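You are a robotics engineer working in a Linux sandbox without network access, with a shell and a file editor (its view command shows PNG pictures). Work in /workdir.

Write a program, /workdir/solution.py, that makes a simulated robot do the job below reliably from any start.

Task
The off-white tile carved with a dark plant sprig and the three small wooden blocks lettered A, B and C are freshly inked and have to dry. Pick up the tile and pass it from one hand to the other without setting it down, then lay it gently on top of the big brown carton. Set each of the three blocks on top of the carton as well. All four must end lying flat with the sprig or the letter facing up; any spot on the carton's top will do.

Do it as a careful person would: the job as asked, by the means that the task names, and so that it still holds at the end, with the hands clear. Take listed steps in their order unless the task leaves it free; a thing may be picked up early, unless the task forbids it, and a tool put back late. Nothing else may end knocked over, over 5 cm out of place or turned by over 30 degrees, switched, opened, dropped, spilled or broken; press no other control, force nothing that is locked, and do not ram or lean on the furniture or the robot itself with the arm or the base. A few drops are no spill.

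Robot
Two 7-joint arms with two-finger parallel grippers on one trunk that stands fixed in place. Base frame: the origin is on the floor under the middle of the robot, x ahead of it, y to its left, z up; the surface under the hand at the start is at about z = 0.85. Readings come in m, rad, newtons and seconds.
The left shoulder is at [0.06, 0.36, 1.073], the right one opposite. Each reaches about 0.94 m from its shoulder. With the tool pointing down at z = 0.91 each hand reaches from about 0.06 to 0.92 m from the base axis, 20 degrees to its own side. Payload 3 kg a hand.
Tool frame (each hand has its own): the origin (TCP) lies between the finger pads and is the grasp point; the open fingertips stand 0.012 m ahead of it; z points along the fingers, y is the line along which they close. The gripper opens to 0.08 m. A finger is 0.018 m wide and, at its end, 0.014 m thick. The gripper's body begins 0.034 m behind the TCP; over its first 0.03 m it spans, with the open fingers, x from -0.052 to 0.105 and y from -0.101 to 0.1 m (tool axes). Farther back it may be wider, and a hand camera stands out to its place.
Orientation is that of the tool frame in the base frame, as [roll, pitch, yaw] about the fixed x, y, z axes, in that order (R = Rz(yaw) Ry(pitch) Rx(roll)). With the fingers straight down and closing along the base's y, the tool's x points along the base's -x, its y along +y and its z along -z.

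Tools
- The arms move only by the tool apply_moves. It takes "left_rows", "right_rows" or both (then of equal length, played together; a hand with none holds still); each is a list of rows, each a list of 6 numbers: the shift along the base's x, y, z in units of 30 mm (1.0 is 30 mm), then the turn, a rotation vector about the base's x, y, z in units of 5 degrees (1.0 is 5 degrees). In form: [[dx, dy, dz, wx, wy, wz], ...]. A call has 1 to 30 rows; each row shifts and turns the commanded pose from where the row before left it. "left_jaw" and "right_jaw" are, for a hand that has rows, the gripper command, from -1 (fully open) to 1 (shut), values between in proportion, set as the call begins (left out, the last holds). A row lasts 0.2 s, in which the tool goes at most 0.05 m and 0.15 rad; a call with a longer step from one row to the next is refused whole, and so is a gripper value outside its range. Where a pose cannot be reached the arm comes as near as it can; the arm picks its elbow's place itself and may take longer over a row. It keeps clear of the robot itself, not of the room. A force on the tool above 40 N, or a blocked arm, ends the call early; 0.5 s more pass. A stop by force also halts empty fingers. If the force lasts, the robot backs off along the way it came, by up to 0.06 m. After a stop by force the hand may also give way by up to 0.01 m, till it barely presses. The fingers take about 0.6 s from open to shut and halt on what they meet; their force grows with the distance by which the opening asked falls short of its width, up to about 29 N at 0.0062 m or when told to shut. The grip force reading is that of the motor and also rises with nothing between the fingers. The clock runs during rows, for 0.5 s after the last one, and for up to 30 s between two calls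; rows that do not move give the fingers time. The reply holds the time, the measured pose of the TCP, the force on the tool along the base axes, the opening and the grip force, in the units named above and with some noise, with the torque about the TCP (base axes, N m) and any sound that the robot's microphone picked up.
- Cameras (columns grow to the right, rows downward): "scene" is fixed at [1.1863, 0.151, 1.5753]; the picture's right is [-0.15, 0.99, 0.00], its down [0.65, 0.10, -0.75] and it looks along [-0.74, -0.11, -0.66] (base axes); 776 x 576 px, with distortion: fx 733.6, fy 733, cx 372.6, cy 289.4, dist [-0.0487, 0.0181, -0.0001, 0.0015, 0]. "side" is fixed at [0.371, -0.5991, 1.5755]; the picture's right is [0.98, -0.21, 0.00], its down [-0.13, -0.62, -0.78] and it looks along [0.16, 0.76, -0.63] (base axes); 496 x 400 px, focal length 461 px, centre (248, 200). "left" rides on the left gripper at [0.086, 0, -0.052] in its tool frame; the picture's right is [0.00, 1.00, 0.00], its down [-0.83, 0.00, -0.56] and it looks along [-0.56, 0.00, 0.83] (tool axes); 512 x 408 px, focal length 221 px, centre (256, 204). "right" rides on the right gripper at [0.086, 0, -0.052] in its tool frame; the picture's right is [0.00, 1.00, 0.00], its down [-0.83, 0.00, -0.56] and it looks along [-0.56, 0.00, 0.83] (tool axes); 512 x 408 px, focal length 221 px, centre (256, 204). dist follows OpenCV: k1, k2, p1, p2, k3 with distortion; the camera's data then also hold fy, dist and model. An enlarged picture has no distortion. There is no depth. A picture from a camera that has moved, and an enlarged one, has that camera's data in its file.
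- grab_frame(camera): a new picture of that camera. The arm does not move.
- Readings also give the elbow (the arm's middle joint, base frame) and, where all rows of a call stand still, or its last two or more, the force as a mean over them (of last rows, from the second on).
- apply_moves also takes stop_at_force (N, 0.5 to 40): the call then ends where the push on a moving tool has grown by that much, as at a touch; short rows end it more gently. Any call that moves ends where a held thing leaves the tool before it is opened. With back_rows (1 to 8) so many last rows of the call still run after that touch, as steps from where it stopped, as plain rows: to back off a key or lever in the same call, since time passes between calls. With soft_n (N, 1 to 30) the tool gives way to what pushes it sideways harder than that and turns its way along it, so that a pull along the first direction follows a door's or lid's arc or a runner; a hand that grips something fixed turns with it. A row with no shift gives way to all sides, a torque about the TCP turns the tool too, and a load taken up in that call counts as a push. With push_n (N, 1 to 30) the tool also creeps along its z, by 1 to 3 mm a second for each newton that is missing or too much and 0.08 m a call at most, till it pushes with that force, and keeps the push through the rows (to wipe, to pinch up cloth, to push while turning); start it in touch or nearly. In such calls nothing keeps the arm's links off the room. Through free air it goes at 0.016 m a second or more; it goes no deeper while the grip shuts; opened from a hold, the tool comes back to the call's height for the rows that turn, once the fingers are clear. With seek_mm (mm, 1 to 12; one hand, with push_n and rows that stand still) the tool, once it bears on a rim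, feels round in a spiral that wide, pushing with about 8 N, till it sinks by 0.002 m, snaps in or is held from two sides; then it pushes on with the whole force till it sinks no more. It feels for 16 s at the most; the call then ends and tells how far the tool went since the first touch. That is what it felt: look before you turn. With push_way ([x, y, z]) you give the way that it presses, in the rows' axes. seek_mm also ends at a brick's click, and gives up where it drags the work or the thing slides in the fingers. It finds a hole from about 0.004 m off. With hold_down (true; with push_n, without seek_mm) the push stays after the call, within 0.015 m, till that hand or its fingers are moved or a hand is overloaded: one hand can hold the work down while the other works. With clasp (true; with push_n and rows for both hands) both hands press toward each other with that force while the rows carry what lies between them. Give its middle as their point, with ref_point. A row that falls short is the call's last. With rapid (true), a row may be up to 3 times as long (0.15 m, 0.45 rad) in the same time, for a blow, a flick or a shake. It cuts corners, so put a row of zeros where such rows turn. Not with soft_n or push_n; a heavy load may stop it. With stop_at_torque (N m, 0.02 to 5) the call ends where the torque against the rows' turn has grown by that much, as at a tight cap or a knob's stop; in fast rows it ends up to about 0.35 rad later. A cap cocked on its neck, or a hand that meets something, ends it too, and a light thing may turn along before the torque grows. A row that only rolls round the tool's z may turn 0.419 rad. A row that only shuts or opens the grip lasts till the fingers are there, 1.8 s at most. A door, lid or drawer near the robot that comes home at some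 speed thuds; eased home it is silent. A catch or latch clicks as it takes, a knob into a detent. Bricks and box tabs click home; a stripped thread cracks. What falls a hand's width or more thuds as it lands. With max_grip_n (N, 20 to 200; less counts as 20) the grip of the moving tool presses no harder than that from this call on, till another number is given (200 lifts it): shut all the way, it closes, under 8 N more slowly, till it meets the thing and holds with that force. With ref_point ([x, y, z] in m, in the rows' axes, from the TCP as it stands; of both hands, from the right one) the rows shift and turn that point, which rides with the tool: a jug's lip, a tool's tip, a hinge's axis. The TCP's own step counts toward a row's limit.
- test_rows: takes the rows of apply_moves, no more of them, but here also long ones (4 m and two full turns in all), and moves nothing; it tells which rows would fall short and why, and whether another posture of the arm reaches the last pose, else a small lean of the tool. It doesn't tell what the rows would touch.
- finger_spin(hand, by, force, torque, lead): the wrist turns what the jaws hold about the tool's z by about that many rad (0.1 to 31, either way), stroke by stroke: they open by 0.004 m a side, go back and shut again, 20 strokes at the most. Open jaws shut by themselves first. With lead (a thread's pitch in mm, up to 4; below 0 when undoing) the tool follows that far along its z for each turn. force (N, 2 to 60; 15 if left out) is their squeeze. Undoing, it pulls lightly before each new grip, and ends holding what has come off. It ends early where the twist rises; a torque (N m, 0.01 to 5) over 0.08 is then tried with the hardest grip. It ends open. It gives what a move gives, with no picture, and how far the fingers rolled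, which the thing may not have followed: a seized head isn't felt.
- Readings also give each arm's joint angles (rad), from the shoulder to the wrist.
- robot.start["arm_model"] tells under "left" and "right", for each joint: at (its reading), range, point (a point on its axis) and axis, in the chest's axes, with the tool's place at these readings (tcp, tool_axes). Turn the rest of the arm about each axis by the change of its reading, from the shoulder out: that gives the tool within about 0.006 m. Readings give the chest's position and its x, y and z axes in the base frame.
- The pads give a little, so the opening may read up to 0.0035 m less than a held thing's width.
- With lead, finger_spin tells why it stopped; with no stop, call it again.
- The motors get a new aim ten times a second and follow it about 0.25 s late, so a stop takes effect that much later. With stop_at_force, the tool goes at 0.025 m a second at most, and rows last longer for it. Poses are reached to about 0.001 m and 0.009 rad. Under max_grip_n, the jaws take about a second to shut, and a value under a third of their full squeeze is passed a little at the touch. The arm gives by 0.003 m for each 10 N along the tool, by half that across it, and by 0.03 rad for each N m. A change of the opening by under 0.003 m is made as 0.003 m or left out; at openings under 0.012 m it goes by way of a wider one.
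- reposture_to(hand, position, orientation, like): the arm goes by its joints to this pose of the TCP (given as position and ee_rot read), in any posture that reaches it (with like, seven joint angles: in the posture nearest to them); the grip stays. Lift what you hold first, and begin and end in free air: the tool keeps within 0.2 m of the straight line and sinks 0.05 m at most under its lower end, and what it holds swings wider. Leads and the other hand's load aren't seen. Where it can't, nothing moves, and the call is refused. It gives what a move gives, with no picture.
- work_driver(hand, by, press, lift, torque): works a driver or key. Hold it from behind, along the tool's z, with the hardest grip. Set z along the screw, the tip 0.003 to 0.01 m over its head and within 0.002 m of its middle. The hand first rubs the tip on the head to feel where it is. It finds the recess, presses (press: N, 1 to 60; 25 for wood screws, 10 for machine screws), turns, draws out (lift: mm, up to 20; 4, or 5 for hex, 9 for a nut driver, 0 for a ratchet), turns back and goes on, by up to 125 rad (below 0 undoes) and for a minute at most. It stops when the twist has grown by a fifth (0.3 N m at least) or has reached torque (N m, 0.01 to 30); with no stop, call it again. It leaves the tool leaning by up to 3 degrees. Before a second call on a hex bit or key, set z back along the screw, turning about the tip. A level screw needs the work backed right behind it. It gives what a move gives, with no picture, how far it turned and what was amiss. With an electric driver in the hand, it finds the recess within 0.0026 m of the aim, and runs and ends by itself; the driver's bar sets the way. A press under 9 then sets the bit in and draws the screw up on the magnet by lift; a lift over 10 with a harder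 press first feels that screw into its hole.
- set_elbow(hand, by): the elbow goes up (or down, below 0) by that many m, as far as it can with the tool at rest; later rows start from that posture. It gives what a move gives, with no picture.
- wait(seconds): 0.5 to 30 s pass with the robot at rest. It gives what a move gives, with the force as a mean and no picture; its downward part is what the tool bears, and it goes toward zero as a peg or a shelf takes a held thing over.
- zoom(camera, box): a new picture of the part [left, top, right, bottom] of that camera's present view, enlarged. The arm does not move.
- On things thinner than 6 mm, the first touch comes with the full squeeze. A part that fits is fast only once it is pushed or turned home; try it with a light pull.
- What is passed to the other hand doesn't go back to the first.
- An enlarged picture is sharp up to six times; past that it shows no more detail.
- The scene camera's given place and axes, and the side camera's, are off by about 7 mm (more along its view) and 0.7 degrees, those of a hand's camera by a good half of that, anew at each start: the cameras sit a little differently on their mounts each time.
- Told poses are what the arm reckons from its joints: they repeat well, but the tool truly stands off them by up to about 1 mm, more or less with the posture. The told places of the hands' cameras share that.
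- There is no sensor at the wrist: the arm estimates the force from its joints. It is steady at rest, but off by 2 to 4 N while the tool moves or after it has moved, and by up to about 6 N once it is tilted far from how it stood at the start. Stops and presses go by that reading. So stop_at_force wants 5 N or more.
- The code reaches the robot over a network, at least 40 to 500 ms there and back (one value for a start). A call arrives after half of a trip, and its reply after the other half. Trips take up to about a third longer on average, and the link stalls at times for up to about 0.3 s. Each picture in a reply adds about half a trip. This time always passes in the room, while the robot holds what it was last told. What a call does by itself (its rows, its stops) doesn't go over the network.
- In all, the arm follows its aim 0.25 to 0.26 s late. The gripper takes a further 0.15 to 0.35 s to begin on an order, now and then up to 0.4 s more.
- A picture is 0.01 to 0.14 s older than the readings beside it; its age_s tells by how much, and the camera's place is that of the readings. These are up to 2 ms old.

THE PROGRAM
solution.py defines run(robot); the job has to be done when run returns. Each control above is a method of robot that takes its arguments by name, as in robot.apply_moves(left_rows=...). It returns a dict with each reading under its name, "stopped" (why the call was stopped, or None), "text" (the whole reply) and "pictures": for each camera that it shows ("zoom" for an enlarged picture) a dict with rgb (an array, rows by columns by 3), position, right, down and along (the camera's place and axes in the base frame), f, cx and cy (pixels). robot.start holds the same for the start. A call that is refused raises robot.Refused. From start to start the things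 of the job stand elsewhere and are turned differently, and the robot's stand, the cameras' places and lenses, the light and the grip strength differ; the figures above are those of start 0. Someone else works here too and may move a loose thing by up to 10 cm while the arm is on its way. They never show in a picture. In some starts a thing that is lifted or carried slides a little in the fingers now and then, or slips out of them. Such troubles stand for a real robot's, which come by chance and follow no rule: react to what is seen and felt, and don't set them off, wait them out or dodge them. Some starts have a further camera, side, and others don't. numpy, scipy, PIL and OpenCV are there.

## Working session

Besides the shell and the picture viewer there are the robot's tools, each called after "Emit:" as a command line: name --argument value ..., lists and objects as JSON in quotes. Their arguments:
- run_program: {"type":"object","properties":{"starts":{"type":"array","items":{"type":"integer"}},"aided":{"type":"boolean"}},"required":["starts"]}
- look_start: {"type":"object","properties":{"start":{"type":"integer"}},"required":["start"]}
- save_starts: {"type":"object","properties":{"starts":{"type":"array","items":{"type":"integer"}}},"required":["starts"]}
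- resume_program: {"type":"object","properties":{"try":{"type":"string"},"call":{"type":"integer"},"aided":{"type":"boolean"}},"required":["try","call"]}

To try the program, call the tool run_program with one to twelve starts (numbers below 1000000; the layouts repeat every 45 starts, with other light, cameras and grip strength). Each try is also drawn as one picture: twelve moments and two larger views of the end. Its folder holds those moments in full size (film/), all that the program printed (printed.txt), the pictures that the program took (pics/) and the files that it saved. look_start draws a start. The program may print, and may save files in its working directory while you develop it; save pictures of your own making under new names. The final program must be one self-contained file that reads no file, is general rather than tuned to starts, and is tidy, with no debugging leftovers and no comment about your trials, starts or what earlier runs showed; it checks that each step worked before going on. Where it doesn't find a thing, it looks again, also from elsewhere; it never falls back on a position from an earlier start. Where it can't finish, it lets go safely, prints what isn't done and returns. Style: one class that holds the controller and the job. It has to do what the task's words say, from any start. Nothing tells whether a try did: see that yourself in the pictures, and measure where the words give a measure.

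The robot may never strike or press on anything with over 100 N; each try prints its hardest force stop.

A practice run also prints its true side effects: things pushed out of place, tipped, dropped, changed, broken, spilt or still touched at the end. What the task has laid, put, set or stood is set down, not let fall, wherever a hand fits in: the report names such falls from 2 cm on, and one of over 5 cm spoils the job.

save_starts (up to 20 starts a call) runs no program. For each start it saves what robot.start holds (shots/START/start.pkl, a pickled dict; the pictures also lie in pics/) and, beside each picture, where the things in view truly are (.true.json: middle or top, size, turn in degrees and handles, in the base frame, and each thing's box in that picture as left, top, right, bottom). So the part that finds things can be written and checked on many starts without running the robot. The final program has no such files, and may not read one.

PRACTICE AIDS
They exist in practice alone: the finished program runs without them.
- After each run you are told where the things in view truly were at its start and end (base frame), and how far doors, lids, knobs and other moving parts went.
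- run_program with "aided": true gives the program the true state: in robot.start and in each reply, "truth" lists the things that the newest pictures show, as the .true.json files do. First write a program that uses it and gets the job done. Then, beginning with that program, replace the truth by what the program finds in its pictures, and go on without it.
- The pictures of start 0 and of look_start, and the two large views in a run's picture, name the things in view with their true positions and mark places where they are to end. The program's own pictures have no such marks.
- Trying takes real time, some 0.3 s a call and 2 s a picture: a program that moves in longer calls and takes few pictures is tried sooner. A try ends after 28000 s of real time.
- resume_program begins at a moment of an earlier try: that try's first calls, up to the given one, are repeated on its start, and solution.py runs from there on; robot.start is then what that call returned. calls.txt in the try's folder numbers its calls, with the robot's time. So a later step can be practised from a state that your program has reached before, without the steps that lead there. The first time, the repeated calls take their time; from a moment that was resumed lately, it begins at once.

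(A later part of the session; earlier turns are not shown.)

```bash
cd /workdir; sed -n 520,1000p dev/job.py
```

```text
        image = feature(cv2.resize(sample(view, fine), grid.shape[:2], interpolation=cv2.INTER_AREA))
        image = cv2.GaussianBlur(image, (0, 0), 0.7).reshape(*grid.shape[:2], -1)
        slopes.append(np.nan_to_num(np.gradient(image, axis=(1, 0))))
    along_x, along_y = np.swapaxes(slopes, 0, 1)
    xx, xy, yy = (np.mean(pair, -1) for pair in (along_x ** 2, along_x * along_y, along_y ** 2))
    # Each cell's edge as a complex number: its size saturates at 1, its angle is twice the normal's.
    edges = ((xx - yy + 2j * xy) / (xx + yy + 0.03 ** 2)).mean(0)
    cells = lattice(0, radius + step, step)
    fit, box = -np.inf, None
    for yaw in np.arange(-90, 90, np.degrees(step / radius / 1.2)):
        axes = frame(yaw=yaw)[:3, :2]
        u, v = np.moveaxis(np.abs(cells @ axes) - size[:2] / 2, -1, 0)
        kernel = (1 - np.abs(u) / step).clip(0) * (v < 0) - (1 - np.abs(v) / step).clip(0) * (u < 0)
        aligned = np.real(edges * np.exp(-2j * np.radians(yaw))).astype(np.float32)
        score = cv2.filter2D(aligned, -1, kernel / np.abs(kernel).sum(), borderType=cv2.BORDER_CONSTANT)
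        score *= np.all(np.abs(grid - middle) <= reach, -1)
        for point in bears:
            score *= np.all(np.abs((point - grid) @ axes) < size[:2] / 2, -1)
        peak = np.unravel_index(score.argmax(), score.shape)
        if score[peak] > fit:
            fit, box = score[peak], Box(frame(*grid[peak], yaw) @ frame(z=-size[2] / 2), size)
    astride = apply(rim(size, step, step), [[0.002, 0, 0], [-0.002, 0, 0]])

    def misfit(trial):
        shades = np.array([feature(sample(view, apply(trial.pose, astride))) for view in views])
        return -np.nan_to_num(np.sqrt(norm(shades[:, :, 0] - shades[:, :, 1], axis=-1))).mean()

    return polish(misfit, box, step / 2)[0], fit


def fit_edge(view, edge):
    """The frame on the table's edge, moved to where a close view shows that edge."""
    shift, yaw = choices(np.arange(-0.04, 0.04, 0.001), np.arange(-2, 2.1, 0.25))
    trials = edge @ frame(shift, yaw=yaw)
    inner, outer = (sample(view, apply(trials, place(frame(x, np.linspace(-0.2, 0.2, 60)))))
                    for x in (0.0015, -0.0015))
    return trials[np.nan_to_num((inner - outer) @ [1, 0, -1]).sum(1).argmax()]


def find_sheets(views, table, tile):
    """The pale sheets of paper that lie on the table."""
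    grid = lattice(place(top(table)), 0.45, 0.005)
    warm = np.array([warmth(sample(view, grid))[..., 0] for view in views])
    bare = (gap(grid, table, 2) < -0.01) & (gap(grid, tile, 2) > 0.012)
    pale = ((warm < 0.5 * np.nanmedian(warm[:, bare])).sum(0) >= 2) & bare
    pale = cv2.morphologyEx(pale.astype(np.uint8), cv2.MORPH_OPEN, np.ones((7, 7)))
    sheets = []
    for outline in cv2.findContours(pale, cv2.RETR_EXTERNAL, cv2.CHAIN_APPROX_SIMPLE)[0]:
        middle, size, yaw = cv2.minAreaRect(grid[outline[:, 0, 1], outline[:, 0, 0], :2].astype(np.float32))
        sheets.append(Box(frame(*middle, TABLE_TOP, yaw), np.array([*size, 0]) + 0.005))
    return sheets


# ---------------------------------------------------------------- controller and job

class Job:
    """Works step by step from what it knows; a step that goes wrong raises RuntimeError."""

    def __init__(self, robot):
        self.robot = robot
        self.readings = robot.start
        self.models, self.aims, self.mounts, self.resting = {}, {}, {}, {}
        for hand in OTHER:
            model = {key: np.array(value, float) for key, value in robot.start["arm_model"][hand].items()}
            model["axis"] /= norm(model["axis"], axis=1, keepdims=True)
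            for key in ("point", "tcp"):
                model[key] += robot.start["chest position"]
            self.models[hand], self.aims[hand] = model, self.tool(hand)
            (self.resting[hand],), _ = postures_at(model, self.joints(hand)[None], with_lens_at(*LOOKOUTS[hand][-1])[None])
            self.mounts[hand] = np.zeros(3)
            view = self.view(hand, robot.start["pictures"][hand])
            self.mounts[hand] = find_mount(view, self.tool(hand), self.opening(hand))
        self.trunk = [Box(frame(-0.025, 0, 0.37), np.array([0.37, 0.98, 0.74])),
                      Box(frame(-0.17, 0, 1.2), np.array([0.08, 0.08, 1.0])),
                      *(Box(frame(0.06, y, 0.93), np.array([0.15, 0.15, 0.4])) for y in (-0.36, 0.36))]
        self.keep_out = Box(frame(0.8, 0, CARTON_TOP / 2), np.array([1.1, 1.4, CARTON_TOP]))
        self.chance = np.random.default_rng(0)
        self.things = {}
        self.sheets = []
        self.loads = {}     # hand: the held item's name and its pose in the tool frame
        self.missed = {}    # item: where it was expected when a last look didn't show it
        self.placed = set()  # what a hand has set down on the carton

    # ------------------------------------------------------------ moving

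    def tool(self, hand):
        pose = frame(*self.readings[f"{hand}_position"])
        pose[:3, :3] = Rotation.from_euler("xyz", self.readings[f"{hand}_ee_rot"]).as_matrix()
        return pose

    def joints(self, hand):
        return np.array(self.readings[f"{hand}_joint angles"], float)

    def opening(self, hand):
        return self.readings[f"{hand}_grip_width"]

    def balls(self, hand):
        return arm_balls(self.models[hand], self.joints(hand)[None], self.opening(hand))

    def command(self, hand, rows, opening=None, **options):
        """Play rows, and tell why they ended early, if they did."""
        if opening is not None:
            options[f"{hand}_jaw"] = float(np.clip(1 - opening / 0.04, -1, 1))
        for first in range(0, len(rows), 30):
            self.readings = self.robot.apply_moves(**{f"{hand}_rows": rows[first:first + 30]}, **options)
            if self.readings["stopped"]:
                break
        return self.take_stock(hand)

    def take_stock(self, hand):
        """After a move, keep track of the hand and of what it holds, and tell what stopped it."""
        stopped = self.readings["stopped"]
        if stopped or span(self.aims[hand], self.tool(hand), 0.12) > 0.002:
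            self.aims[hand] = self.tool(hand)
        if hand in self.loads:
            name, hold = self.loads[hand]
            self.things[name] = Box(self.aims[hand] @ hold, SIZES[name])
            if "left the tool" in (stopped or ""):
                self.readings = self.robot.wait(seconds=1.5)
            if self.opening(hand) < 0.005:
                del self.loads[hand], self.things[name]
                raise RuntimeError(f"{name} slipped out of the {hand} hand")
        return stopped

    def follow(self, hand, poses, pace, **options):
        """Go through poses in straight lines, at most pace metres a row, pausing at each."""
        rows = []
        for goal in poses:
            start, self.aims[hand] = self.aims[hand], goal
            count = int(np.ceil(span(start, goal) / pace - 0.01))
            if count:
                step = np.r_[(place(goal) - place(start)) / 0.03, np.degrees(turn_between(start, goal)) / 5]
                rows += [(step / count).tolist()] * count + [[0] * 6]
        return self.command(hand, rows or [[0] * 6], **options)

    def move(self, hand, poses, pace=None, **options):
        """Go through poses and make sure that the hand arrives."""
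        pace = pace or (0.025 if hand in self.loads else 0.04)
        stopped = self.follow(hand, poses, pace, **options)
        if not stopped and 0.002 < span(self.aims[hand], poses[-1]) < 0.03:
            stopped = self.follow(hand, poses[-1:], pace, **options)
        if stopped or span(self.tool(hand), poses[-1]) > 0.01:
            raise RuntimeError(f"the {hand} hand didn't arrive: {stopped or 'out of reach'}")

    def swing(self, hand, posture):
        """Take an arm by its joints to a posture, round whatever is in the way."""
        for angles in self.plan_swing(hand, posture):
            (self.aims[hand],), _, _ = chain(self.models[hand], angles[None])
            turn = Rotation.from_matrix(self.aims[hand][:3, :3]).as_euler("xyz")
            self.readings = self.robot.reposture_to(hand=hand, position=place(self.aims[hand]).tolist(),
                                                    orientation=turn.tolist(), like=angles.tolist())
            stopped = self.take_stock(hand)
            if stopped or np.abs(self.joints(hand) - angles).max() > 0.25:
                raise RuntimeError(f"the {hand} arm didn't take its posture: {stopped or 'out of reach'}")

    def begin(self, hand, plan, opening=None):
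        """Go to the first step of a plan."""
        if plan.posture is not None:
            self.swing(hand, plan.posture)
        self.move(hand, plan.route, opening=opening)

    def feel(self, hand, *poses):
        """Go through poses between things, ready to stop at any firm touch."""
        self.move(hand, poses, 0.005, stop_at_force=10)

    def touch_down(self, hand, goal, early):
        """Lower the hand until it bears on something at the goal, or at most early metres above it."""
        self.move(hand, [frame(z=early + 0.004) @ goal], 0.01)
        for _ in range(2):
            stopped = self.follow(hand, [frame(z=-0.008) @ goal], 0.002, stop_at_force=6)
            if stopped and place(self.tool(hand))[2] < place(goal)[2] + early:
                return
        raise RuntimeError(f"the {hand} hand didn't touch down where expected")

    def grip(self, hand, name, narrowest, widest):
        self.command(hand, [[0] * 6], opening=0)
        if not narrowest - 0.005 < self.opening(hand) < widest + 0.005:
            self.command(hand, [[0] * 6], opening=max(widest, self.opening(hand)) + 0.02)
            raise RuntimeError(f"the {hand} hand didn't get hold of {name}")
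        self.loads[hand] = name, inv(self.aims[hand]) @ self.things[name].pose
        self.placed.discard(name)

    def release(self, hand, opening):
        del self.loads[hand]
        self.command(hand, [[0] * 6], opening=opening)

    def back_off(self, hand):
        """Leave whatever the hand may be touching."""
        way = (0, 0, 0.05) if hand in self.loads else -0.05 * self.tool(hand)[:3, 2]
        self.follow(hand, [frame(*way) @ self.aims[hand]], 0.015)

    def rest(self, *hands):
        for hand in sorted(hands, key=lambda hand: -place(self.aims[hand])[2]):
            home = with_lens_at(*LOOKOUTS[hand][-1])
            if span(self.aims[hand], home) > 0.005:
                plan = self.plan(hand, home[None, None], 0.08)
                if plan.posture is not None or np.abs(plan.joints - self.resting[hand]).max() > 0.5:
                    plan = plan._replace(posture=self.resting[hand], route=[home])
                self.begin(hand, plan, 0.08)

    def travel(self, hand, goals, extra=0.0):
        """Take an empty hand, opened, to the best of some poses in free air."""
        self.begin(hand, self.plan(hand, goals[:, None], 0.08, extra), 0.08)

    # ------------------------------------------------------------ planning

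    def surroundings(self, hand, load=None, rival=None):
        """The names of what an arm could hit, the points of its cargo, and a function that tells, for
        joint angles and an opening, how far each ball of the arm is from each of those things."""
        other = OTHER[hand]
        load, hold = load or self.loads.get(hand, (None, None))
        cargo = apply(hold, hull(SIZES[load])) if load else np.zeros((0, 3))
        names, boxes = zip(*[pair for pair in self.things.items() if pair[0] != load],
                           *(("fixed", box) for box in (*self.trunk, self.keep_out)))
        angles, margin = (self.joints(other), 0.023) if rival is None else (rival, 0.028)
        (rivals,), rival_radii = arm_balls(self.models[other], angles[None], self.opening(other))

        def clearances(joints, opening):
            centres, radii = arm_balls(self.models[hand], joints, opening, cargo)
            gaps = [gap(centres, box) for box in boxes]
            gaps.append((cdist(centres.reshape(-1, 3), rivals) - rival_radii - margin).min(1).reshape(len(joints), -1))
            return (np.stack(gaps, -1) - radii[:, None])[:, 2:]  # the shoulder goes nowhere

        return names, cargo, clearances

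    def rate(self, hand, postures, paths, opening, legs, touch="", room=0.001, joints=None, **terms):
        """The cost of following each path from a posture, infinite if it can't be done, and the last angles.

        The first legs lead through free air. In the rest the hand keeps only room from things, and
        doesn't mind the things named in touch. To plan ahead, give the arm's joints, its load or the
        other arm's joints (rival) as they will be.
        """
        model, postures = self.models[hand], postures.copy()
        names, cargo, clearances = self.surroundings(hand, **terms)
        joints = (self.joints(hand) if joints is None else joints)[None]
        paths = np.concatenate([chain(model, postures)[0][:, None], paths], 1)
        limit = np.minimum(0.012, clearances(joints, opening[:1])[0] - 0.001)
        minded = np.ones(limit.shape, bool)
        least_slack = min(0.08 if "rival" in terms else 0.04, slack_of(model, joints)[0] - 0.02)
        cost = np.zeros(len(paths))
        for leg in range(paths.shape[1] - 1):
            alive = np.flatnonzero(np.isfinite(cost))
            if not len(alive):
                break
            if leg == legs:
                limit = room
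                minded[len(minded) - len(cargo):] = False
                minded[:, np.flatnonzero(np.isin(names, touch))] = False
            start, goal, angles = paths[alive, leg], paths[alive, leg + 1], postures[alive]
            least, slack, fine = np.inf, np.inf, norm(turn_between(start, goal), axis=1) < 3
            for tools in between(start, goal, int(span(start, goal).max() / 0.04) + 1):
                before = angles
                angles, error = solve(model, angles, tools)
                fine &= (error < 0.002) & (np.abs(angles - before).max(1) < 0.8)
                slack = np.minimum(slack, slack_of(model, angles))
                least = np.minimum(least, np.where(minded, clearances(angles, opening[alive]), np.inf))
            fine &= (slack > least_slack) & (least > limit).all((1, 2))
            price = (0.15 * norm(angles - postures[alive], axis=1) + 0.8 * np.exp(-slack.clip(0) / 0.15)
                     + 0.2 * np.exp(-least.clip(0) / 0.008).sum((1, 2)))
            cost[alive] += np.where(fine, price, np.inf)
            postures[alive] = angles
        return cost, postures

    def shaken(self, hand, joints):
        """Joint angles scattered about the given ones."""
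        low, high = self.models[hand]["range"].T
        return np.clip(joints + self.chance.normal(0, SCATTER, joints.shape), low + 0.3, high - 0.3)

    def options(self, hand, steps, opening, extra=0.0, **terms):
        """A plan for each sequence of steps, by the best route to its first pose.

        If straight lines lead to none of them, the arm is to swing into another posture first.
        """
        model, joints = self.models[hand], terms.get("joints", self.joints(hand))
        extra, opening = np.broadcast_to(extra, len(steps)), np.broadcast_to(opening, len(steps))
        plans = [Plan(np.inf, i, None, None, steps[i], None) for i in range(len(steps))]
        hopeful = np.isfinite(extra) & (stretch(model, steps).max(1) < 1.01)

        def try_out(tries, route, postures=None):
            if len(tries):
                starts = np.tile(joints, (len(tries), 1)) if postures is None else postures
                paths = np.concatenate([route, steps[:, 1:]], 1)[tries]
                costs, ends = self.rate(hand, starts, paths, opening[tries], route.shape[1], **terms)
                costs += extra[tries] + 0.15 * norm(starts - joints, axis=1) + 2 * (postures is not None)
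                for i, cost, start, end in zip(tries, costs, starts, ends):
                    if cost < plans[i].cost:
                        plans[i] = Plan(cost, i, None if postures is None else start, route[i], steps[i], end)

        there = steps[:, 0]
        up, over = aloft(model, chain(model, joints[None])[0]), aloft(model, there)
        for route in (sequence(there), sequence(up, there), sequence(up, over, there)):
            try_out(np.flatnonzero(hopeful & ([plan.cost for plan in plans] > extra + 1.5)), route)
        if hopeful.any() and np.isinf(cheapest(plans).cost):
            tries = np.repeat(np.flatnonzero(hopeful), 4 + 300 // hopeful.sum())
            seeds = self.shaken(hand, np.tile(self.resting[hand], (len(tries), 1)))
            postures, error = postures_at(model, seeds, there[tries])
            good = (error < 0.001) & (slack_of(model, postures) > 0.15)
            try_out(tries[good], sequence(there), postures[good])
        return plans

    def plan(self, hand, steps, opening, extra=0.0, **terms):
        best = cheapest(self.options(hand, steps, opening, extra, **terms))
        if np.isinf(best.cost):
            raise RuntimeError(f"no safe way for the {hand} hand")
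        return best

    def plan_swing(self, hand, posture):
        """Joint angles in short stages along the shortest clear way to a posture."""
        start, (_, _, clearances) = self.joints(hand), self.surroundings(hand)
        limit = np.minimum(0.03, clearances(np.array([start, posture]), 0.08).min(0) - 0.001)
        middle = (start + posture) / 2
        vias = np.vstack([middle, self.shaken(hand, np.linspace(middle, self.resting[hand], 600))])
        ways = np.concatenate([np.linspace(start, vias, 30, axis=1), np.linspace(vias, posture, 30, axis=1)], 1)
        tracks = place(chain(self.models[hand], ways.reshape(-1, 7))[0]).reshape(len(ways), -1, 3)
        lengths = norm(np.diff(tracks, axis=1), axis=2).sum(1)
        for i in np.argsort(lengths + 0.2 * norm(np.diff(ways, axis=1), axis=2).sum(1)):
            if lengths[i] < lengths.min() + 0.8 and (clearances(ways[i], 0.08) > limit).all():
                return np.vstack([np.linspace(a, b, 2 + int(np.max(np.abs(b - a) / STAGE)))[1:]
                                  for a, b in ((start, vias[i]), (vias[i], posture))])
        raise RuntimeError(f"no safe way for the {hand} arm to change its posture")

    def clutter(self, support, but):
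        """Everything that stands or lies on the table or on the carton, but for the named things."""
        held = [name for name, _ in self.loads.values()]
        under = self.things[support]
        boxes = [upright(box) for name, box in self.things.items() if name not in (*but, *held, support)
                 and place(box.pose)[2] > place(top(under))[2]]
        return boxes + self.sheets * (support == "table") + [self.keep_out]

    def ground(self, point, but):
        """The name of the highest flat thing under a point, other than the one named."""
        tops = [name for name in ("table", "book", "carton", "tile") if name in self.things and name != but
                and gap(point, self.things[name], 2) < 0.003]
        return max(tops, key=lambda name: place(top(upright(self.things[name])))[2], default=None)

    def support(self, name):
        """What an item lies on, if it is known and not in a hand."""
        if name in self.things and all(name != held for held, _ in self.loads.values()):
            return self.ground(place(self.things[name].pose), name)
        return None

    def margin(self, name):
        """How far the whole of an item lies inside the edges of the carton's top."""
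        return -gap(apply(self.things[name].pose, hull(SIZES[name])), self.things["carton"], 2).max()

    # ------------------------------------------------------------ looking

    def view(self, hand, picture):
        pose = frame(*(picture["position"] + self.tool(hand)[:3, :3] @ self.mounts[hand]))
        pose[:3, :3] = np.transpose([picture[axis] for axis in ("right", "down", "along")])
        return View(picture["rgb"].astype(np.float32), pose, picture["f"], np.array([picture["cx"], picture["cy"]]))

    def snap(self, hand):
        """A view from a hand's camera, with the hand itself blanked out."""
        view = self.view(hand, self.robot.grab_frame(camera=hand)["pictures"][hand])
        half = self.opening(hand) / 2
        finger = [(x, half + y, z) for x in (-0.011, 0.011)
                  for y, z in ((-0.002, 0.013), (0.016, 0.013), (-0.002, -0.01), (0.005, -0.045), (0.03, -0.045))]
        parts = [np.multiply(finger, (1, side, 1)) for side in (1, -1)]
        parts.append([(x, y, -0.033) for x in (-0.05, 0.02) for y in (-0.1, 0.1)])
        for part in parts:
            outline = cv2.convexHull(np.rint(pixels(view, apply(self.tool(hand), part))).astype(np.int32))
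            cv2.fillConvexPoly(view.rgb, outline, (np.nan,) * 3)
        if OTHER[hand] in self.loads:
            (centres,), radii = self.balls(OTHER[hand])
            depths = apply(inv(view.pose), centres)[:, 2]
            for at, radius, depth in zip(pixels(view, centres), radii + 0.006, depths):
                if depth > 2 * radius:
                    cv2.circle(view.rgb, np.rint(at).astype(int).tolist(), round(view.focal * radius / depth), (np.nan,) * 3, -1)
        return view

    def viewpoints(self, hand, point, distance, shun):
        """Tool poses for a view of a point and their costs: best from above and unlike shunned views."""
        yaw, tilt, slant = choices(np.arange(-150, 181, 30), (0, 20), (0, 15, 30, 45))
        lens = place(frame(*point, yaw, -slant) @ frame(z=distance))
        cost = 0.012 * slant + 0.02 * np.maximum(20 - tilt - slant, 0) + 0.003 * np.abs(yaw)
        for view in shun:
            cost += 3 * np.exp(-norm(lens - place(view.pose), axis=1) / 0.08)
        (centres,), radii = self.balls(OTHER[hand])
        for share in np.linspace(0.2, 0.8, 5):
            cost += 50 * np.maximum(0.025 - (cdist(point + share * (lens - point), centres) - radii).min(1), 0)
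        carton = self.things["carton"]
        cost += 3 * hidden(point, lens, carton._replace(size=carton.size + [0.04, 0.04, -0.002]))
        useless = hidden(point + [0, 0, 0.002], lens, carton) | (np.abs(tilt + slant - 25) > 26)
        return with_lens_at(*lens.T, yaw, tilt), np.where(useless, np.inf, cost)

    def look_at(self, hand, point, distance):
        self.travel(hand, *self.viewpoints(hand, point, distance, ()))
        return self.snap(hand)

    def look_round(self, point, distance, count=3):
        """Views of a point from one side after another, by the nearer free hand that gets there."""
        views = []
        for hand in sorted(set(OTHER) - set(self.loads), key=lambda hand: norm(point - self.models[hand]["point"][1])):
            other = OTHER[hand]
            rival = self.joints(other) if other in self.loads else self.resting[other]
            while len(views) < count:
                goals, cost = self.viewpoints(hand, point, distance, views)
                plan = cheapest(self.options(hand, goals[:, None], 0.08, cost, rival=rival))
                if np.isinf(plan.cost):
                    break
                self.rest(*{other} - set(self.loads))
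                self.travel(hand, plan.steps)
                views.append(self.snap(hand))
                yield views[-1]

    def trace(self, views, old):
        """An item as its outline shows it close to its last known place, or None."""
        shape = upright(old)
        spots = lattice(place(top(shape)) - [0, 0, shape.size[2]], 0.012, 0.003).reshape(-1, 3)
        yaws = heading(shape.pose) + np.array([-8, 0, 8])
        found, fit = find_outline(views, shape.size, spots, self.things["carton"], yaws)
        return Box(found.pose @ inv(shape.pose) @ old.pose, old.size) if fit > OUTLINE_FIT else None

    def recognise(self, view, name):
        """An item as a view shows it near its last known place, or None."""
        old = self.things[name]
        if not faces_up(old):
            return self.trace([view], old)
        box, likeness = fit_print(view, name, old, glare=2)
        if likeness < LIKENESS[name]:
            box, likeness = find_print(view, name, place(top(old)), 0.12)
        return Box(frame(*place(box.pose), heading(box.pose)), box.size) if likeness > LIKENESS[name] else None

    def notice(self, view, names):
        """Bring the named items up to date from a view, and tell which of them it shows."""
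        seen = []
        for name in names:
            box = self.recognise(view, name)
            if box is None:
                continue
            seen.append(name)
            close = norm(place(view.pose) - place(box.pose)) < 0.36
            if close or span(self.things[name].pose, box.pose, 0.06) > 0.008:
                self.things[name] = box
            for hand, (load, _) in self.loads.items():
                if load == name:
                    self.loads[hand] = name, inv(self.aims[hand]) @ self.things[name].pose
        return seen

    def locate(self, name):
        """Take a close look at an item, from one place after another until it shows."""
        if not any(self.notice(view, [name]) for view in self.look_round(place(self.things[name].pose), 0.25)):
            raise RuntimeError(f"{name} isn't where it should be")

    def check_carton(self, view):
        """Make sure that a view shows the carton where it was, and refine its place."""
        middle = place(top(self.things["carton"]))
        (box, fit), (_, rival) = (find_box([view], SIZES["carton"], middle, reach, 0.006, colour)
                                  for reach in (0.01, 0.12))
        if fit < max(0.25, rival - 0.12):
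            raise RuntimeError("the carton isn't where it was")
        self.things["carton"] = box
        return view

    def look_at_carton(self, hand):
        return self.check_carton(self.look_at(hand, place(top(self.things["carton"])), 0.36))

    def tops(self, name):
        """The flat things that an item might lie on, by name."""
        return {under: upright(self.things[under]) for under in ("table", "carton", "book", "tile")
                if under in self.things and under != name}

    def search(self, views, names):
        """Look for the prints of the named items on every top."""
        for name in names:
            best = LIKENESS[name] + 0.03  # other lettering passes for a print more easily from afar
            for under, box in self.tops(name).items():
                middle = place(top(box)) + [0, 0, SIZES[name][2]]
                for view in views:
                    if best < LIKENESS[name] + 0.07:
                        found, likeness = find_print(view, name, middle, norm(box.size[:2]) / 2)
                        if likeness > best and self.ground(place(found.pose), name) == under:
                            best, self.things[name] = likeness, found

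    def search_plain(self, views, examined):
        """Look for the bare wood of missing items that lie on another face, and examine such places."""
        table, carton = self.things["table"], self.things["carton"]
        for name in self.missing():
            for under, box in self.tops(name).items():
                spots = place(top(box) @ frame(*spots_on(box, 0.004, 0.003)))
```

```bash
cd /workdir; sed -n 1000,1470p dev/job.py
```

```text
                spots = place(top(box) @ frame(*spots_on(box, 0.004, 0.003)))
                warm = np.array([np.where(hidden(spots + [0, 0, 0.002], place(view.pose), carton), np.nan,
                                          warmth(sample(view, spots[None]))[0, :, 0]) for view in views])
                free = np.min([gap(spots, other, 2) for other in self.clutter(under, ())
                               if other.size[2] > 0.01], 0) > 0.008
                if box.size[2] == table.size[2]:
                    free &= np.ma.median(np.ma.masked_invalid(warm - np.nanmedian(warm)), 0).filled(0) > 0.08
                free &= cdist(spots, examined).min(1) > 0.03
                if name not in self.things and free.any():
                    shape, fit = find_plain(views, name, spots[free], carton)
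                    if fit > OUTLINE_FIT:
                        examined.append(place(top(shape)) - [0, 0, shape.size[2]])
                        self.examine(name, examined[-1])

    def examine(self, name, spot):
        """Find out from close by whether a missing item lies at a spot, and on which face."""
        alike, views = [other for other in self.missing() if SIZES[other][0] == SIZES[name][0]], []
        for view in self.look_round(spot + [0, 0, 0.015], 0.2):
            views.append(view)
            other, box, likeness = best_of((other, *find_print(view, other, spot + [0, 0, SIZES[name][2]], 0.04, 2))
                                           for other in alike)
            if likeness > LIKENESS[name]:
                self.things[other] = box
                return
        if not views:
            return
        spots = lattice(spot, 0.024, 0.003).reshape(-1, 3)
        shape, fit = find_plain(views, name, spots, self.things["carton"])
        taken = any(gap(place(shape.pose), box) < 0 for box in self.things.values())
        if fit > OUTLINE_FIT and not taken:
            name, box, _ = best_of((other, box, letter_evidence(views, other, box) + 0.01 * (other == name))
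                                   for other in alike for box in ways_to_lie(shape, other))
            self.things[name] = box
            print(f"{name} doesn't lie with its print up")

    def missing(self):
        return [name for name in ITEMS if name not in self.things]

    def gauge(self, table):
        """Take over a table, with its near edge measured from close by."""
        self.things["table"] = table
        self.keep_out = Box(table.pose @ frame(0, table.size[1] / 2 + 0.35, 0.5), np.array([0.66, 0.2, 2.0]))
        edge = top(table) @ frame(-table.size[0] / 2, 0.1)
        view = self.look_at("left", place(edge @ frame(0.05)), 0.25)
        self.things["table"] = Box(fit_edge(view, edge) @ inv(edge) @ table.pose, table.size)

    def survey(self):
        """Find the furniture and the items afresh."""
        views = {hand: [] for hand in OTHER}
        self.rest(*OTHER)
        for hand, lookouts in LOOKOUTS.items():
            for lookout in lookouts:
                self.travel(hand, with_lens_at(*lookout)[None])
                views[hand].append(self.snap(hand))
            self.rest(hand)
        every = views["left"] + views["right"]
        carton, fit = find_box(views["right"], SIZES["carton"], np.array([0.72, -0.15, CARTON_TOP]), 0.3, 0.006, colour)
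        if fit < 0.25:
            raise RuntimeError("the carton isn't to be seen")
        self.things["carton"] = carton
        middle = np.array([0.65, 0, TABLE_TOP])
        book, fit = find_box(every, SIZES["book"], middle + [0, 0, SIZES["book"][2]], 0.35, 0.008, redness)
        if fit > 0.3:
            self.things["book"] = book
        bears = [place(self.things[name].pose) for name in ("carton", "book") if name in self.things]
        if "table" not in self.things:
            self.gauge(find_box(every, SIZES["table"], middle, 0.15, 0.01, warmth, bears)[0])
        table, tile = self.things["table"], self.things.get("tile")
        self.things = {name: box for name, box in self.things.items() if name not in ITEMS}
        self.search(every, ["tile"])
        if tile and "tile" not in self.things and self.trace(every, tile):
            self.things["tile"] = tile  # a fallen block may cover its print
        self.search(every, BLOCKS)
        examined = [np.zeros(3)]
        self.search_plain(every, examined)
        for point in (*place(top(table) @ frame(*spots_on(table, 0.3, 0.15))), place(top(carton))):
            if self.missing() and gap(point + [0, 0, 0.04], carton) > 0.03:
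                more = list(self.look_round(point, 0.33, 2))
                self.search(more, self.missing())
                if more:
                    self.search_plain(more, examined)
        if not self.sheets and "tile" in self.things:
            self.sheets = find_sheets(every, table, self.things["tile"])

    def approach(self, hand, name, plan, opening, watcher):
        """Go up to an item, look at it once more, and fit the plan's steps to it; None if it has moved."""
        planned = self.things[name].pose
        self.begin(hand, plan, opening)
        near = [other for other in ITEMS if other != name and self.support(other) == "table"]
        if name not in self.notice(self.snap(watcher), [name, *near]):
            before, self.missed[name] = self.missed.get(name), planned
            if before is None or span(before, planned, 0.06) > 0.012:
                raise RuntimeError(f"{name} doesn't show where it was")
        if span(planned, self.things[name].pose, 0.06) > 0.01:
            print(f"{name} has moved")
            return None
        return self.things[name].pose @ inv(planned) @ plan.steps

    # ------------------------------------------------------------ the tile

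    def pinch_options(self, tiles, room, skews):
        """For each pose of the tile on the table, the right hand's best plan to pinch it."""
        way, skew = choices(np.arange(0, 360, 5), skews)
        grips = pinches(tiles, way, skew)
        ready, drawn_in = grips @ frame(z=-0.045), grips @ frame(z=0.03)
        steps = sequence(frame(z=0.15) @ ready, ready, grips, frame(z=0.03) @ grips, frame(z=0.05) @ drawn_in,
                         frame(z=0.15) @ drawn_in)
        tips = gap(apply(grips, TIPS), self.things["table"], 2).min(-1)
        behind = apply(inv(grips) @ tiles[:, None], place(rim(SIZES["tile"], 0.1)))[..., 2].min(-1)
        extra = 0.012 * np.abs(way % 180 - 90) + 0.02 * np.abs(skew) + 100 * np.maximum(0.012 - tips, 0)
        extra[(tips < room) | (behind < -0.027)] = np.inf
        plans = self.options("right", steps.reshape(-1, *steps.shape[2:]), PINCH_OPENING, extra.ravel(),
                             touch="tile", room=0.002, rival=self.resting["left"])
        return [cheapest(plans[i:i + len(way)]) for i in range(0, len(plans), len(way))]

    def push_tracks(self, tile):
        """Ways over the table (start, via, end) that leave the tile ready to be pinched, and costs."""
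        table = self.things["table"]
        inside, along = choices((0.015, 0.02, 0.026), np.arange(-0.1, 0.21, 0.02))
        spots = place(top(table) @ frame(inside - table.size[0] / 2, along, tile.size[2] / 2))
        ends = frame(*spots.T, heading(tile.pose))
        free = footprint_gaps(ends, tile.size, self.clutter("table", ITEMS)).min(1) > 0.008
        ends, inside = ends[free], inside[free]
        for skews in ([0], [-20, 20]):
            worth = [plan.cost for plan in self.pinch_options(ends, 0.008, skews)] + 60 * (0.026 - inside)
            if np.isfinite(worth).any():
                break
        vias = place(top(table) @ frame(*spots_on(table, 0.03, 0.04), tile.size[2] / 2))
        vias = vias[np.abs(norm(vias - place(tile.pose), axis=1) - 0.12) < 0.1]
        end, via = choices(np.flatnonzero(np.isfinite(worth)), np.arange(len(vias) + 1))
        vias = frame(*np.vstack([place(tile.pose), vias]).T, heading(tile.pose))
        tracks = sequence(tile.pose, vias[via], ends[end])
        return tracks, worth[end] + 4 * norm(np.diff(place(tracks), axis=1), axis=2).sum(1) + 2 * (via > 0)

    def push_gaps(self, tracks, boxes):
        """For each track and box, by how much the tile and the pushing fingers stay clear of the box."""
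        size, tall = SIZES["tile"], np.array([box.size[2] > 0.01 for box in boxes])
        wanted = np.minimum(0.008, footprint_gaps(tracks[0, 0], size, boxes) - 0.002)
        gaps = []
        for start, goal in zip(tracks.swapaxes(0, 1), tracks.swapaxes(0, 1)[1:]):
            tools, opening = pushers(start, goal)
            fingers = tools[:, None] @ frame(-0.006, (opening[:, None] / 2 + 0.007) * [1, -1])
            counts = tall & (span(start, goal) > 0.001)[:, None]
            for poses in (start, *between(start, goal, 10)):
                gaps.append(footprint_gaps(poses, size, boxes) - wanted)
                to_fingers = [gap(place(poses[:, None] @ fingers), box, 2).min(1) for box in boxes]
                gaps.append(np.where(counts, np.transpose(to_fingers) - 0.02, 1))
        return np.min(gaps, 0)

    def push_tile(self):
        """Clear the tile's best way to the table's edge, or push it along one leg of that way."""
        tile = upright(self.things["tile"])
        blocks = {name: self.things.pop(name) for name in BLOCKS if self.support(name) in ("table", "tile")}
        try:
            tracks, cost = self.push_tracks(tile)
        finally:
            self.things.update(blocks)
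        if not len(tracks):
            raise RuntimeError("no place at the table's edge to pinch the tile")
        gaps = self.push_gaps(tracks, [*map(upright, blocks.values()), *self.clutter("table", ITEMS)])
        blocked = gaps[:, :len(blocks)] < 0
        cost = cost + 0.5 * np.exp(-gaps.clip(0) / 0.01).sum(1) + 8 * blocked.sum(1)
        cost[gaps[:, len(blocks):].min(1) < 0] = np.inf
        best = np.argsort(cost)[:30]
        if blocked[best[0]].any():
            lane = [Box(poses[0], tile.size + [0.04, 0.04, 0]) for leg in (0, 1)
                    for poses in between(tracks[best[:1], leg], tracks[best[:1], leg + 1], 6)]
            return self.pick_block([name for name, hit in zip(blocks, blocked[best[0]]) if hit], lane)
        best = best[~blocked[best].any(1)]
        start, via, end = tracks[best].swapaxes(0, 1)
        self.push(tile.pose, np.where((span(start, via) > 0.001)[:, None, None], via, end), cost[best])

    def push(self, start, goals, cost):
        """Push the tile by its rim, with two fingers, to the best of some goals."""
        goal, facing, lean = choices(np.arange(len(goals)), (0, 180), (0, 20, 65))
        tools, opening = pushers(start, goals[goal])
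        leaning = frame(-0.003 * (lean > 0), 0, 0.0014 * (lean > 0), pitch=-lean) @ frame(yaw=facing) @ DOWN
        behind, touching = (tools @ frame(-way) @ leaning for way in (0.011, 0))
        steps = sequence(frame(z=HOVER) @ start @ behind, start @ behind, start @ touching,
                         goals[goal] @ touching, goals[goal] @ behind, frame(z=HOVER) @ goals[goal] @ behind)
        extra = cost[goal] + 1.5 * (lean > 0) + np.where(facing, 0, np.where(lean < 45, 0.5, np.inf))
        plans = {hand: cheapest(self.options(hand, steps, opening, extra, touch="tile", rival=self.resting[other]))
                 for hand, other in OTHER.items()}
        hand = "left" if plans["left"].cost < plans["right"].cost + 1 else "right"
        choice = plans[hand].choice
        self.rest(OTHER[hand])
        plan = self.plan(hand, steps[[choice]], opening[choice], extra[choice], touch="tile")
        steps = self.approach(hand, "tile", plan, opening[choice], hand)
        if steps is None:
            return
        self.move(hand, [frame(z=0.02) @ steps[1]], 0.02)
        self.feel(hand, *steps[1:3], plan.steps[3])
        self.things["tile"] = Box(plan.steps[3] @ inv(steps[2]) @ self.things["tile"].pose, SIZES["tile"])
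        self.move(hand, plan.steps[4:], 0.02)
        if not self.notice(self.snap(hand), ["tile"]):
            self.locate("tile")

    def pick_tile(self):
        """Pinch the tile with the right hand if it overhangs enough, or else push it there."""
        plan, = self.pinch_options(upright(self.things["tile"]).pose[None], 0.005, (0, -20, 20))
        if np.isinf(plan.cost):
            return self.push_tile()
        self.rest("left")
        plan = self.plan("right", plan.steps[None], PINCH_OPENING, touch="tile", room=0.002)
        steps = self.approach("right", "tile", plan._replace(route=[*plan.route, plan.steps[1]]), PINCH_OPENING, "left")
        if steps is None:
            return
        self.feel("right", steps[2])
        self.grip("right", "tile", 0.012, 0.012)
        self.move("right", steps[3:])

    def taking_steps(self, giver):
        """The left hand's ways to take the tile by an end from the right hand's pose, and their costs."""
        end, skew = choices((90, -90), (-40, -28, -15, 0, 15, 28, 40))
        grips = pinches(giver @ self.loads["right"][1], end + skew)
        apart = norm(place(grips) - place(giver), axis=-1) > 0.055
        return sequence(grips @ frame(z=-0.06), grips), np.where(apart, 0.03 * np.abs(skew), np.inf)

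    def plan_giving(self):
        """Plan where the right hand offers the tile, rolled over on the way if its print is down."""
        hold = self.loads["right"][1]
        givers = frame(*choices((0.32, 0.38, 0.44), (-0.04, 0.03, 0.1), (1.05, 1.12), (-15, 0, 15, 30))) @ LEVEL
        rolled = (LEVEL @ hold)[2, 2] < 0
        roll = [-180 * rolled] if faces_up(self.things["tile"]) else [0, -90, -180]
        steps = givers[:, None] @ frame(yaw=[*roll, roll[-1]], z=[0] * len(roll) + [-0.05])
        middles = place(steps[:, -2] @ hold)
        bare = np.min([-gap(middles, self.things["table"], 2),
                       *(gap(middles, box, 2) for box in self.clutter("table", ()) if box.size[2] > 0.01)], 0)
        givings = [plan for plan in self.options("right", steps, 0.012, 10 * np.maximum(0.1 - bare, 0))
                   if np.isfinite(plan.cost)]
        best, least = None, np.inf
        for giving in sorted(givings, key=lambda plan: plan.cost):
            if giving.cost + 2 < least:
                steps, extra = self.taking_steps(giving.steps[-2])
                taking = cheapest(self.options("left", steps, PINCH_OPENING, extra, touch="tile", rival=giving.joints))
                if giving.cost + taking.cost < least:
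                    best, least = giving, giving.cost + taking.cost
        if best is None:
            raise RuntimeError("no place to pass the tile")
        return best

    def hand_over(self):
        """Bring the tile over the table, where the left hand takes it from the right."""
        giving = self.plan_giving()
        self.begin("right", giving._replace(route=[*giving.route, *giving.steps[1:-1]]))
        self.locate("tile")
        steps, extra = self.taking_steps(self.aims["right"])
        plan = self.plan("left", steps, PINCH_OPENING, extra, touch="tile")
        self.begin("left", plan, PINCH_OPENING)
        self.feel("left", plan.steps[1])
        self.grip("left", "tile", 0.012, 0.012)
        self.release("right", PINCH_OPENING)
        self.back_off("right")
        self.command("left", [[0] * 6])

    def plan_laying(self, hand, support):
        """Plan to lay the held tile over the edge of a top, with the lower finger just outside."""
        box, hold = self.things[support], self.loads[hand][1]
        edges = box.pose @ rim(box.size, 0.025, 0.05)
        edge, skew = choices(np.arange(len(edges)), (-35, -25, -15, 0, 15, 25, 35))
        tools = frame(z=SIZES["tile"][2] / 2, yaw=skew) @ LEVEL @ inv(frame(*place(hold)))
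        inset = -apply(tools, TIPS)[..., 0].max(1) - 0.009
        tools = edges[edge] @ frame(inset) @ tools
        free = footprint_gaps(tools @ hold, SIZES["tile"], self.clutter(support, ["tile"])).min(1) > 0.02
        inside = -gap(place(tools @ hold), box, 2)
        extra = np.where(free & (inside > 0.012), 0.02 * np.abs(skew) + 100 * np.maximum(0.025 - inside, 0), np.inf)
        steps = sequence(frame(z=0.04) @ tools, tools, tools @ frame(z=-0.04))
        far = norm(place(tools) - self.models[hand]["point"][1], axis=1)
        return self.plan(hand, steps, PINCH_OPENING, extra + 10 * far, room=0.003)

    def lay_down(self, hand, plan):
        self.begin(hand, plan)
        self.touch_down(hand, plan.steps[1], 0.008)
        self.release(hand, PINCH_OPENING)
        self.move(hand, plan.steps[2:], 0.01)

    def lay_tile(self):
        """Lay the tile on the carton with the left hand, while the right hand's camera watches."""
        self.look_at_carton("right")
        self.begin("left", self.plan_laying("left", "carton"))
        if not self.notice(self.check_carton(self.snap("right")), ["tile"]):
            self.locate("tile")
        self.lay_down("left", self.plan_laying("left", "carton"))
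        self.settle("tile", "carton")
        self.placed.add("tile")
        if not self.notice(self.snap("right"), ["tile"]):
            self.locate("tile")

    def settle(self, name, support):
        """Note that an item now lies flat on a top."""
        x, y, _ = place(self.things[name].pose)
        z = place(top(self.things[support]))[2] + SIZES[name][2] / 2
        self.things[name] = Box(frame(x, y, z, heading(self.things[name].pose)), SIZES[name])

    def push_tile_in(self):
        """Push the tile until all of it lies on the carton."""
        tile, carton = upright(self.things["tile"]), self.things["carton"]
        yaw, way = choices(np.arange(0, 360, 15), np.arange(0.01, 0.13, 0.005))
        goals = tile.pose @ frame(yaw=yaw) @ frame(way, yaw=-yaw)
        margin = -gap(apply(goals, hull(tile.size)), carton, 2).max(1)
        free = footprint_gaps(goals, tile.size, self.clutter("carton", ["tile"])).min(1) > 0.005
        cost = np.where(free & (margin > 0.004), 150 * np.maximum(0.016 - margin, 0) + 20 * way, np.inf)
        best = np.argsort(cost)[:40]
        self.push(tile.pose, goals[best], cost[best])

    # ------------------------------------------------------------ the blocks

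    def plan_setting(self, hand, name, hold, opening, lane, **terms):
        """The best plan to set a block on the carton or, given a lane to keep free, on the table."""
        support = "carton" if lane is None else "table"
        box = self.things[support]
        tools, tipping, facing = settings(hold, SIZES[name])
        costs = setting_costs(hold, SIZES[name])
        if lane is None:
            costs[(tipping > 3) | (facing < 1)] = np.inf
        spots = place(top(box) @ frame(*spots_on(box, box.size[0] / 16, 0.03)))
        spot, yaw, lean = choices(np.arange(len(spots)), np.arange(0, 360, 30), np.flatnonzero(costs <= costs.min() + 1.2))
        tools = frame(*spots[spot].T, yaw) @ tools[lean]
        points = apply(tools @ hold, hull(SIZES[name]))
        free = np.min([gap(points, other, 2).min(1) for other in self.clutter(support, [name]) + (lane or [])], 0)
        margin = -gap(points, box, 2).max(1)
        far = np.max([norm(spots - self.models[user]["point"][1], axis=1) for user in ([hand] if lane is None else OTHER)], 0)
        cost = (60 * np.maximum(0.03 - free, 0) + 30 * np.maximum(0.04 - margin, 0) + 3 * far[spot] + costs[lean]
                + 40 * np.maximum(stretch(self.models[hand], tools) - 0.96, 0))
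        cost[(free < 0.008) | (margin < 0.008)] = np.inf
        best = np.argsort(cost)[np.r_[:100, 100:1000:10]]
        return cheapest(self.options(hand, sequence(frame(z=0.045) @ tools, tools)[best], opening, cost[best],
                                     touch=name, load=(name, hold), **terms))

    def grasp_options(self, hand, name, skews):
        """For each lean of the hand, its best plan to grip a block by two sides, with the jaws' opening."""
        block, shape = self.things[name], upright(self.things[name])
        lean, yaw, skew = choices(LEANS[:4] if faces_up(block) else LEANS, (0, 90, 180, -90), skews)
        aside = 0.012 * np.sin(np.radians(lean))
        square, grips = (shape.pose @ frame(yaw=turn) @ frame(aside, 0, 0.006, 0, lean) @ DOWN
                         for turn in (yaw, yaw + skew))
        opening = np.where(skew, 0.08, np.where(yaw % 180, *shape.size[:2]) + 0.022)
        extra = (0.03 * np.abs(lean) + 0.05 * np.abs(skew) + 4 * norm(place(grips) - self.models[hand]["point"][1], axis=1)
                 + [setting_costs(hold, block.size).min() for hold in inv(square) @ block.pose])
        plans = self.options(hand, sequence(frame(z=HOVER) @ grips, grips, frame(z=HOVER) @ grips), opening,
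                             extra, touch=name, rival=self.resting[OTHER[hand]])
        best = [cheapest([plans[i] for i in np.flatnonzero(lean == value)]) for value in np.unique(lean)]
        return [Grasp(hand, name, plan, opening[plan.choice], inv(square[plan.choice]) @ block.pose)
                for plan in best if np.isfinite(plan.cost)]

    def pick_block(self, names, lane=None):
        """Move a block to the carton, or else over the table: to turn it, into reach, or out of a lane."""
        for skews in ([0], [-40, -20, 20, 40]):
            grasps = [grasp for name in names for hand in OTHER for grasp in self.grasp_options(hand, name, skews)]
            for keep_free in ([None, []] if lane is None else [lane]):
                for grasp in sorted(grasps, key=lambda grasp: grasp.plan.cost):
                    setting = self.plan_setting(grasp.hand, grasp.name, grasp.hold, grasp.opening, keep_free,
                                                joints=grasp.plan.joints, rival=self.resting[OTHER[grasp.hand]])
                    if setting.cost < (9 if keep_free is None else np.inf):
                        return self.move_block(grasp, keep_free)
        raise RuntimeError(f"no way to move {' or '.join(names)}")

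    def move_block(self, grasp, lane):
        hand, name, plan, opening, hold = grasp
        self.rest(OTHER[hand])
        plan = self.plan(hand, plan.steps[None], opening, touch=name)
        steps = self.approach(hand, name, plan, opening, hand)
        if steps is None:
            return
        self.move(hand, [frame(z=0.035) @ steps[1]], 0.02)
        self.feel(hand, steps[1])
        self.grip(hand, name, np.abs(hold[1, :3]) @ SIZES[name], opening - 0.022)
        self.loads[hand] = name, hold
        self.move(hand, steps[2:])
        self.set_block(hand, lane)

    def set_block(self, hand, lane):
        name, hold = self.loads[hand]
        opening = self.opening(hand) + 0.022
        plan = self.plan_setting(hand, name, hold, opening, lane)
        if np.isinf(plan.cost) and lane is None:
            return self.set_block(hand, [])
        if np.isinf(plan.cost):
            raise RuntimeError(f"no place to set {name} down")
        self.begin(hand, plan)
        self.touch_down(hand, plan.steps[1], 0.015)
        self.release(hand, opening)
        upturned = not faces_up(self.things[name])
        self.settle(name, "carton" if lane is None else "table")
        if lane is None:
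            self.placed.add(name)
        self.move(hand, plan.steps[:1], 0.02)
        if upturned or not self.notice(self.snap(hand), [name]):
            self.examine(name, place(self.things.pop(name).pose) - [0, 0, SIZES[name][2] / 2])

    # ------------------------------------------------------------ the job

    def astray(self, name):
        return self.support(name) != "carton" or self.margin(name) < 0

    def undone(self):
        return [name for name in ITEMS if name not in self.placed or self.astray(name) or not faces_up(self.things[name])]

    def inspect(self):
        """Look over the carton with both hands clear of it."""
        self.rest("left")
        seen = self.notice(self.look_at_carton("right"), ITEMS)
        for name in ITEMS:
            if name not in seen:
                self.locate(name)

    def step(self):
        """Do what is next, and tell whether anything is left to do."""
        carrying = {name: hand for hand, (name, _) in self.loads.items()}
        blocks = [name for name in self.undone() if name in BLOCKS and name in self.things]
        if carrying.get("tile") == "right":
            self.hand_over()
        elif "tile" in carrying:
            self.lay_tile()
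        elif carrying:
            self.set_block(*carrying.values(), [] if self.support("tile") == "table" else None)
        elif self.support("tile") == "table":
            self.pick_tile()
        elif self.support("tile") == "carton" and self.astray("tile"):
            self.push_tile_in()
        elif blocks:
            self.pick_block(blocks)
        elif self.missing():
            raise RuntimeError(f"{' and '.join(self.missing())} can't be found")
        else:
            self.inspect()
            return any(name in BLOCKS or self.astray(name) for name in self.undone())
        return True

    def let_go(self, hand):
        """Put what a hand still holds back on the table, and bring the hand to rest."""
        if hand in self.loads and self.loads[hand][0] == "tile":
            self.lay_down(hand, self.plan_laying(hand, "table"))
        elif hand in self.loads:
            self.set_block(hand, [])
        self.rest(hand)

    def work(self):
        troubles, handled, stale = 0, 0, True
        for _ in range(45):
            try:
                if handled < troubles:
                    handled = troubles
                    for hand in OTHER:
                        if place(self.tool(hand))[2] < CARTON_TOP + 0.04:
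                            self.back_off(hand)
                if stale and not self.loads:
                    self.survey()
                    stale = False
                if not self.step():
                    break
            except (RuntimeError, self.robot.Refused) as trouble:
                print(f"Trouble: {trouble}")
                troubles, stale = troubles + 1, True
                if troubles == PATIENCE:
                    break
        for hand in OTHER:
            try:
                self.let_go(hand)
            except (RuntimeError, self.robot.Refused) as trouble:
                print(f"Trouble: {trouble}")
        undone = self.undone() if "carton" in self.things else ITEMS
        print(f"Not on the carton as asked: {', '.join(undone)}" if undone else "All four lie on the carton.")


def run(robot):
    Job(robot).work()
```

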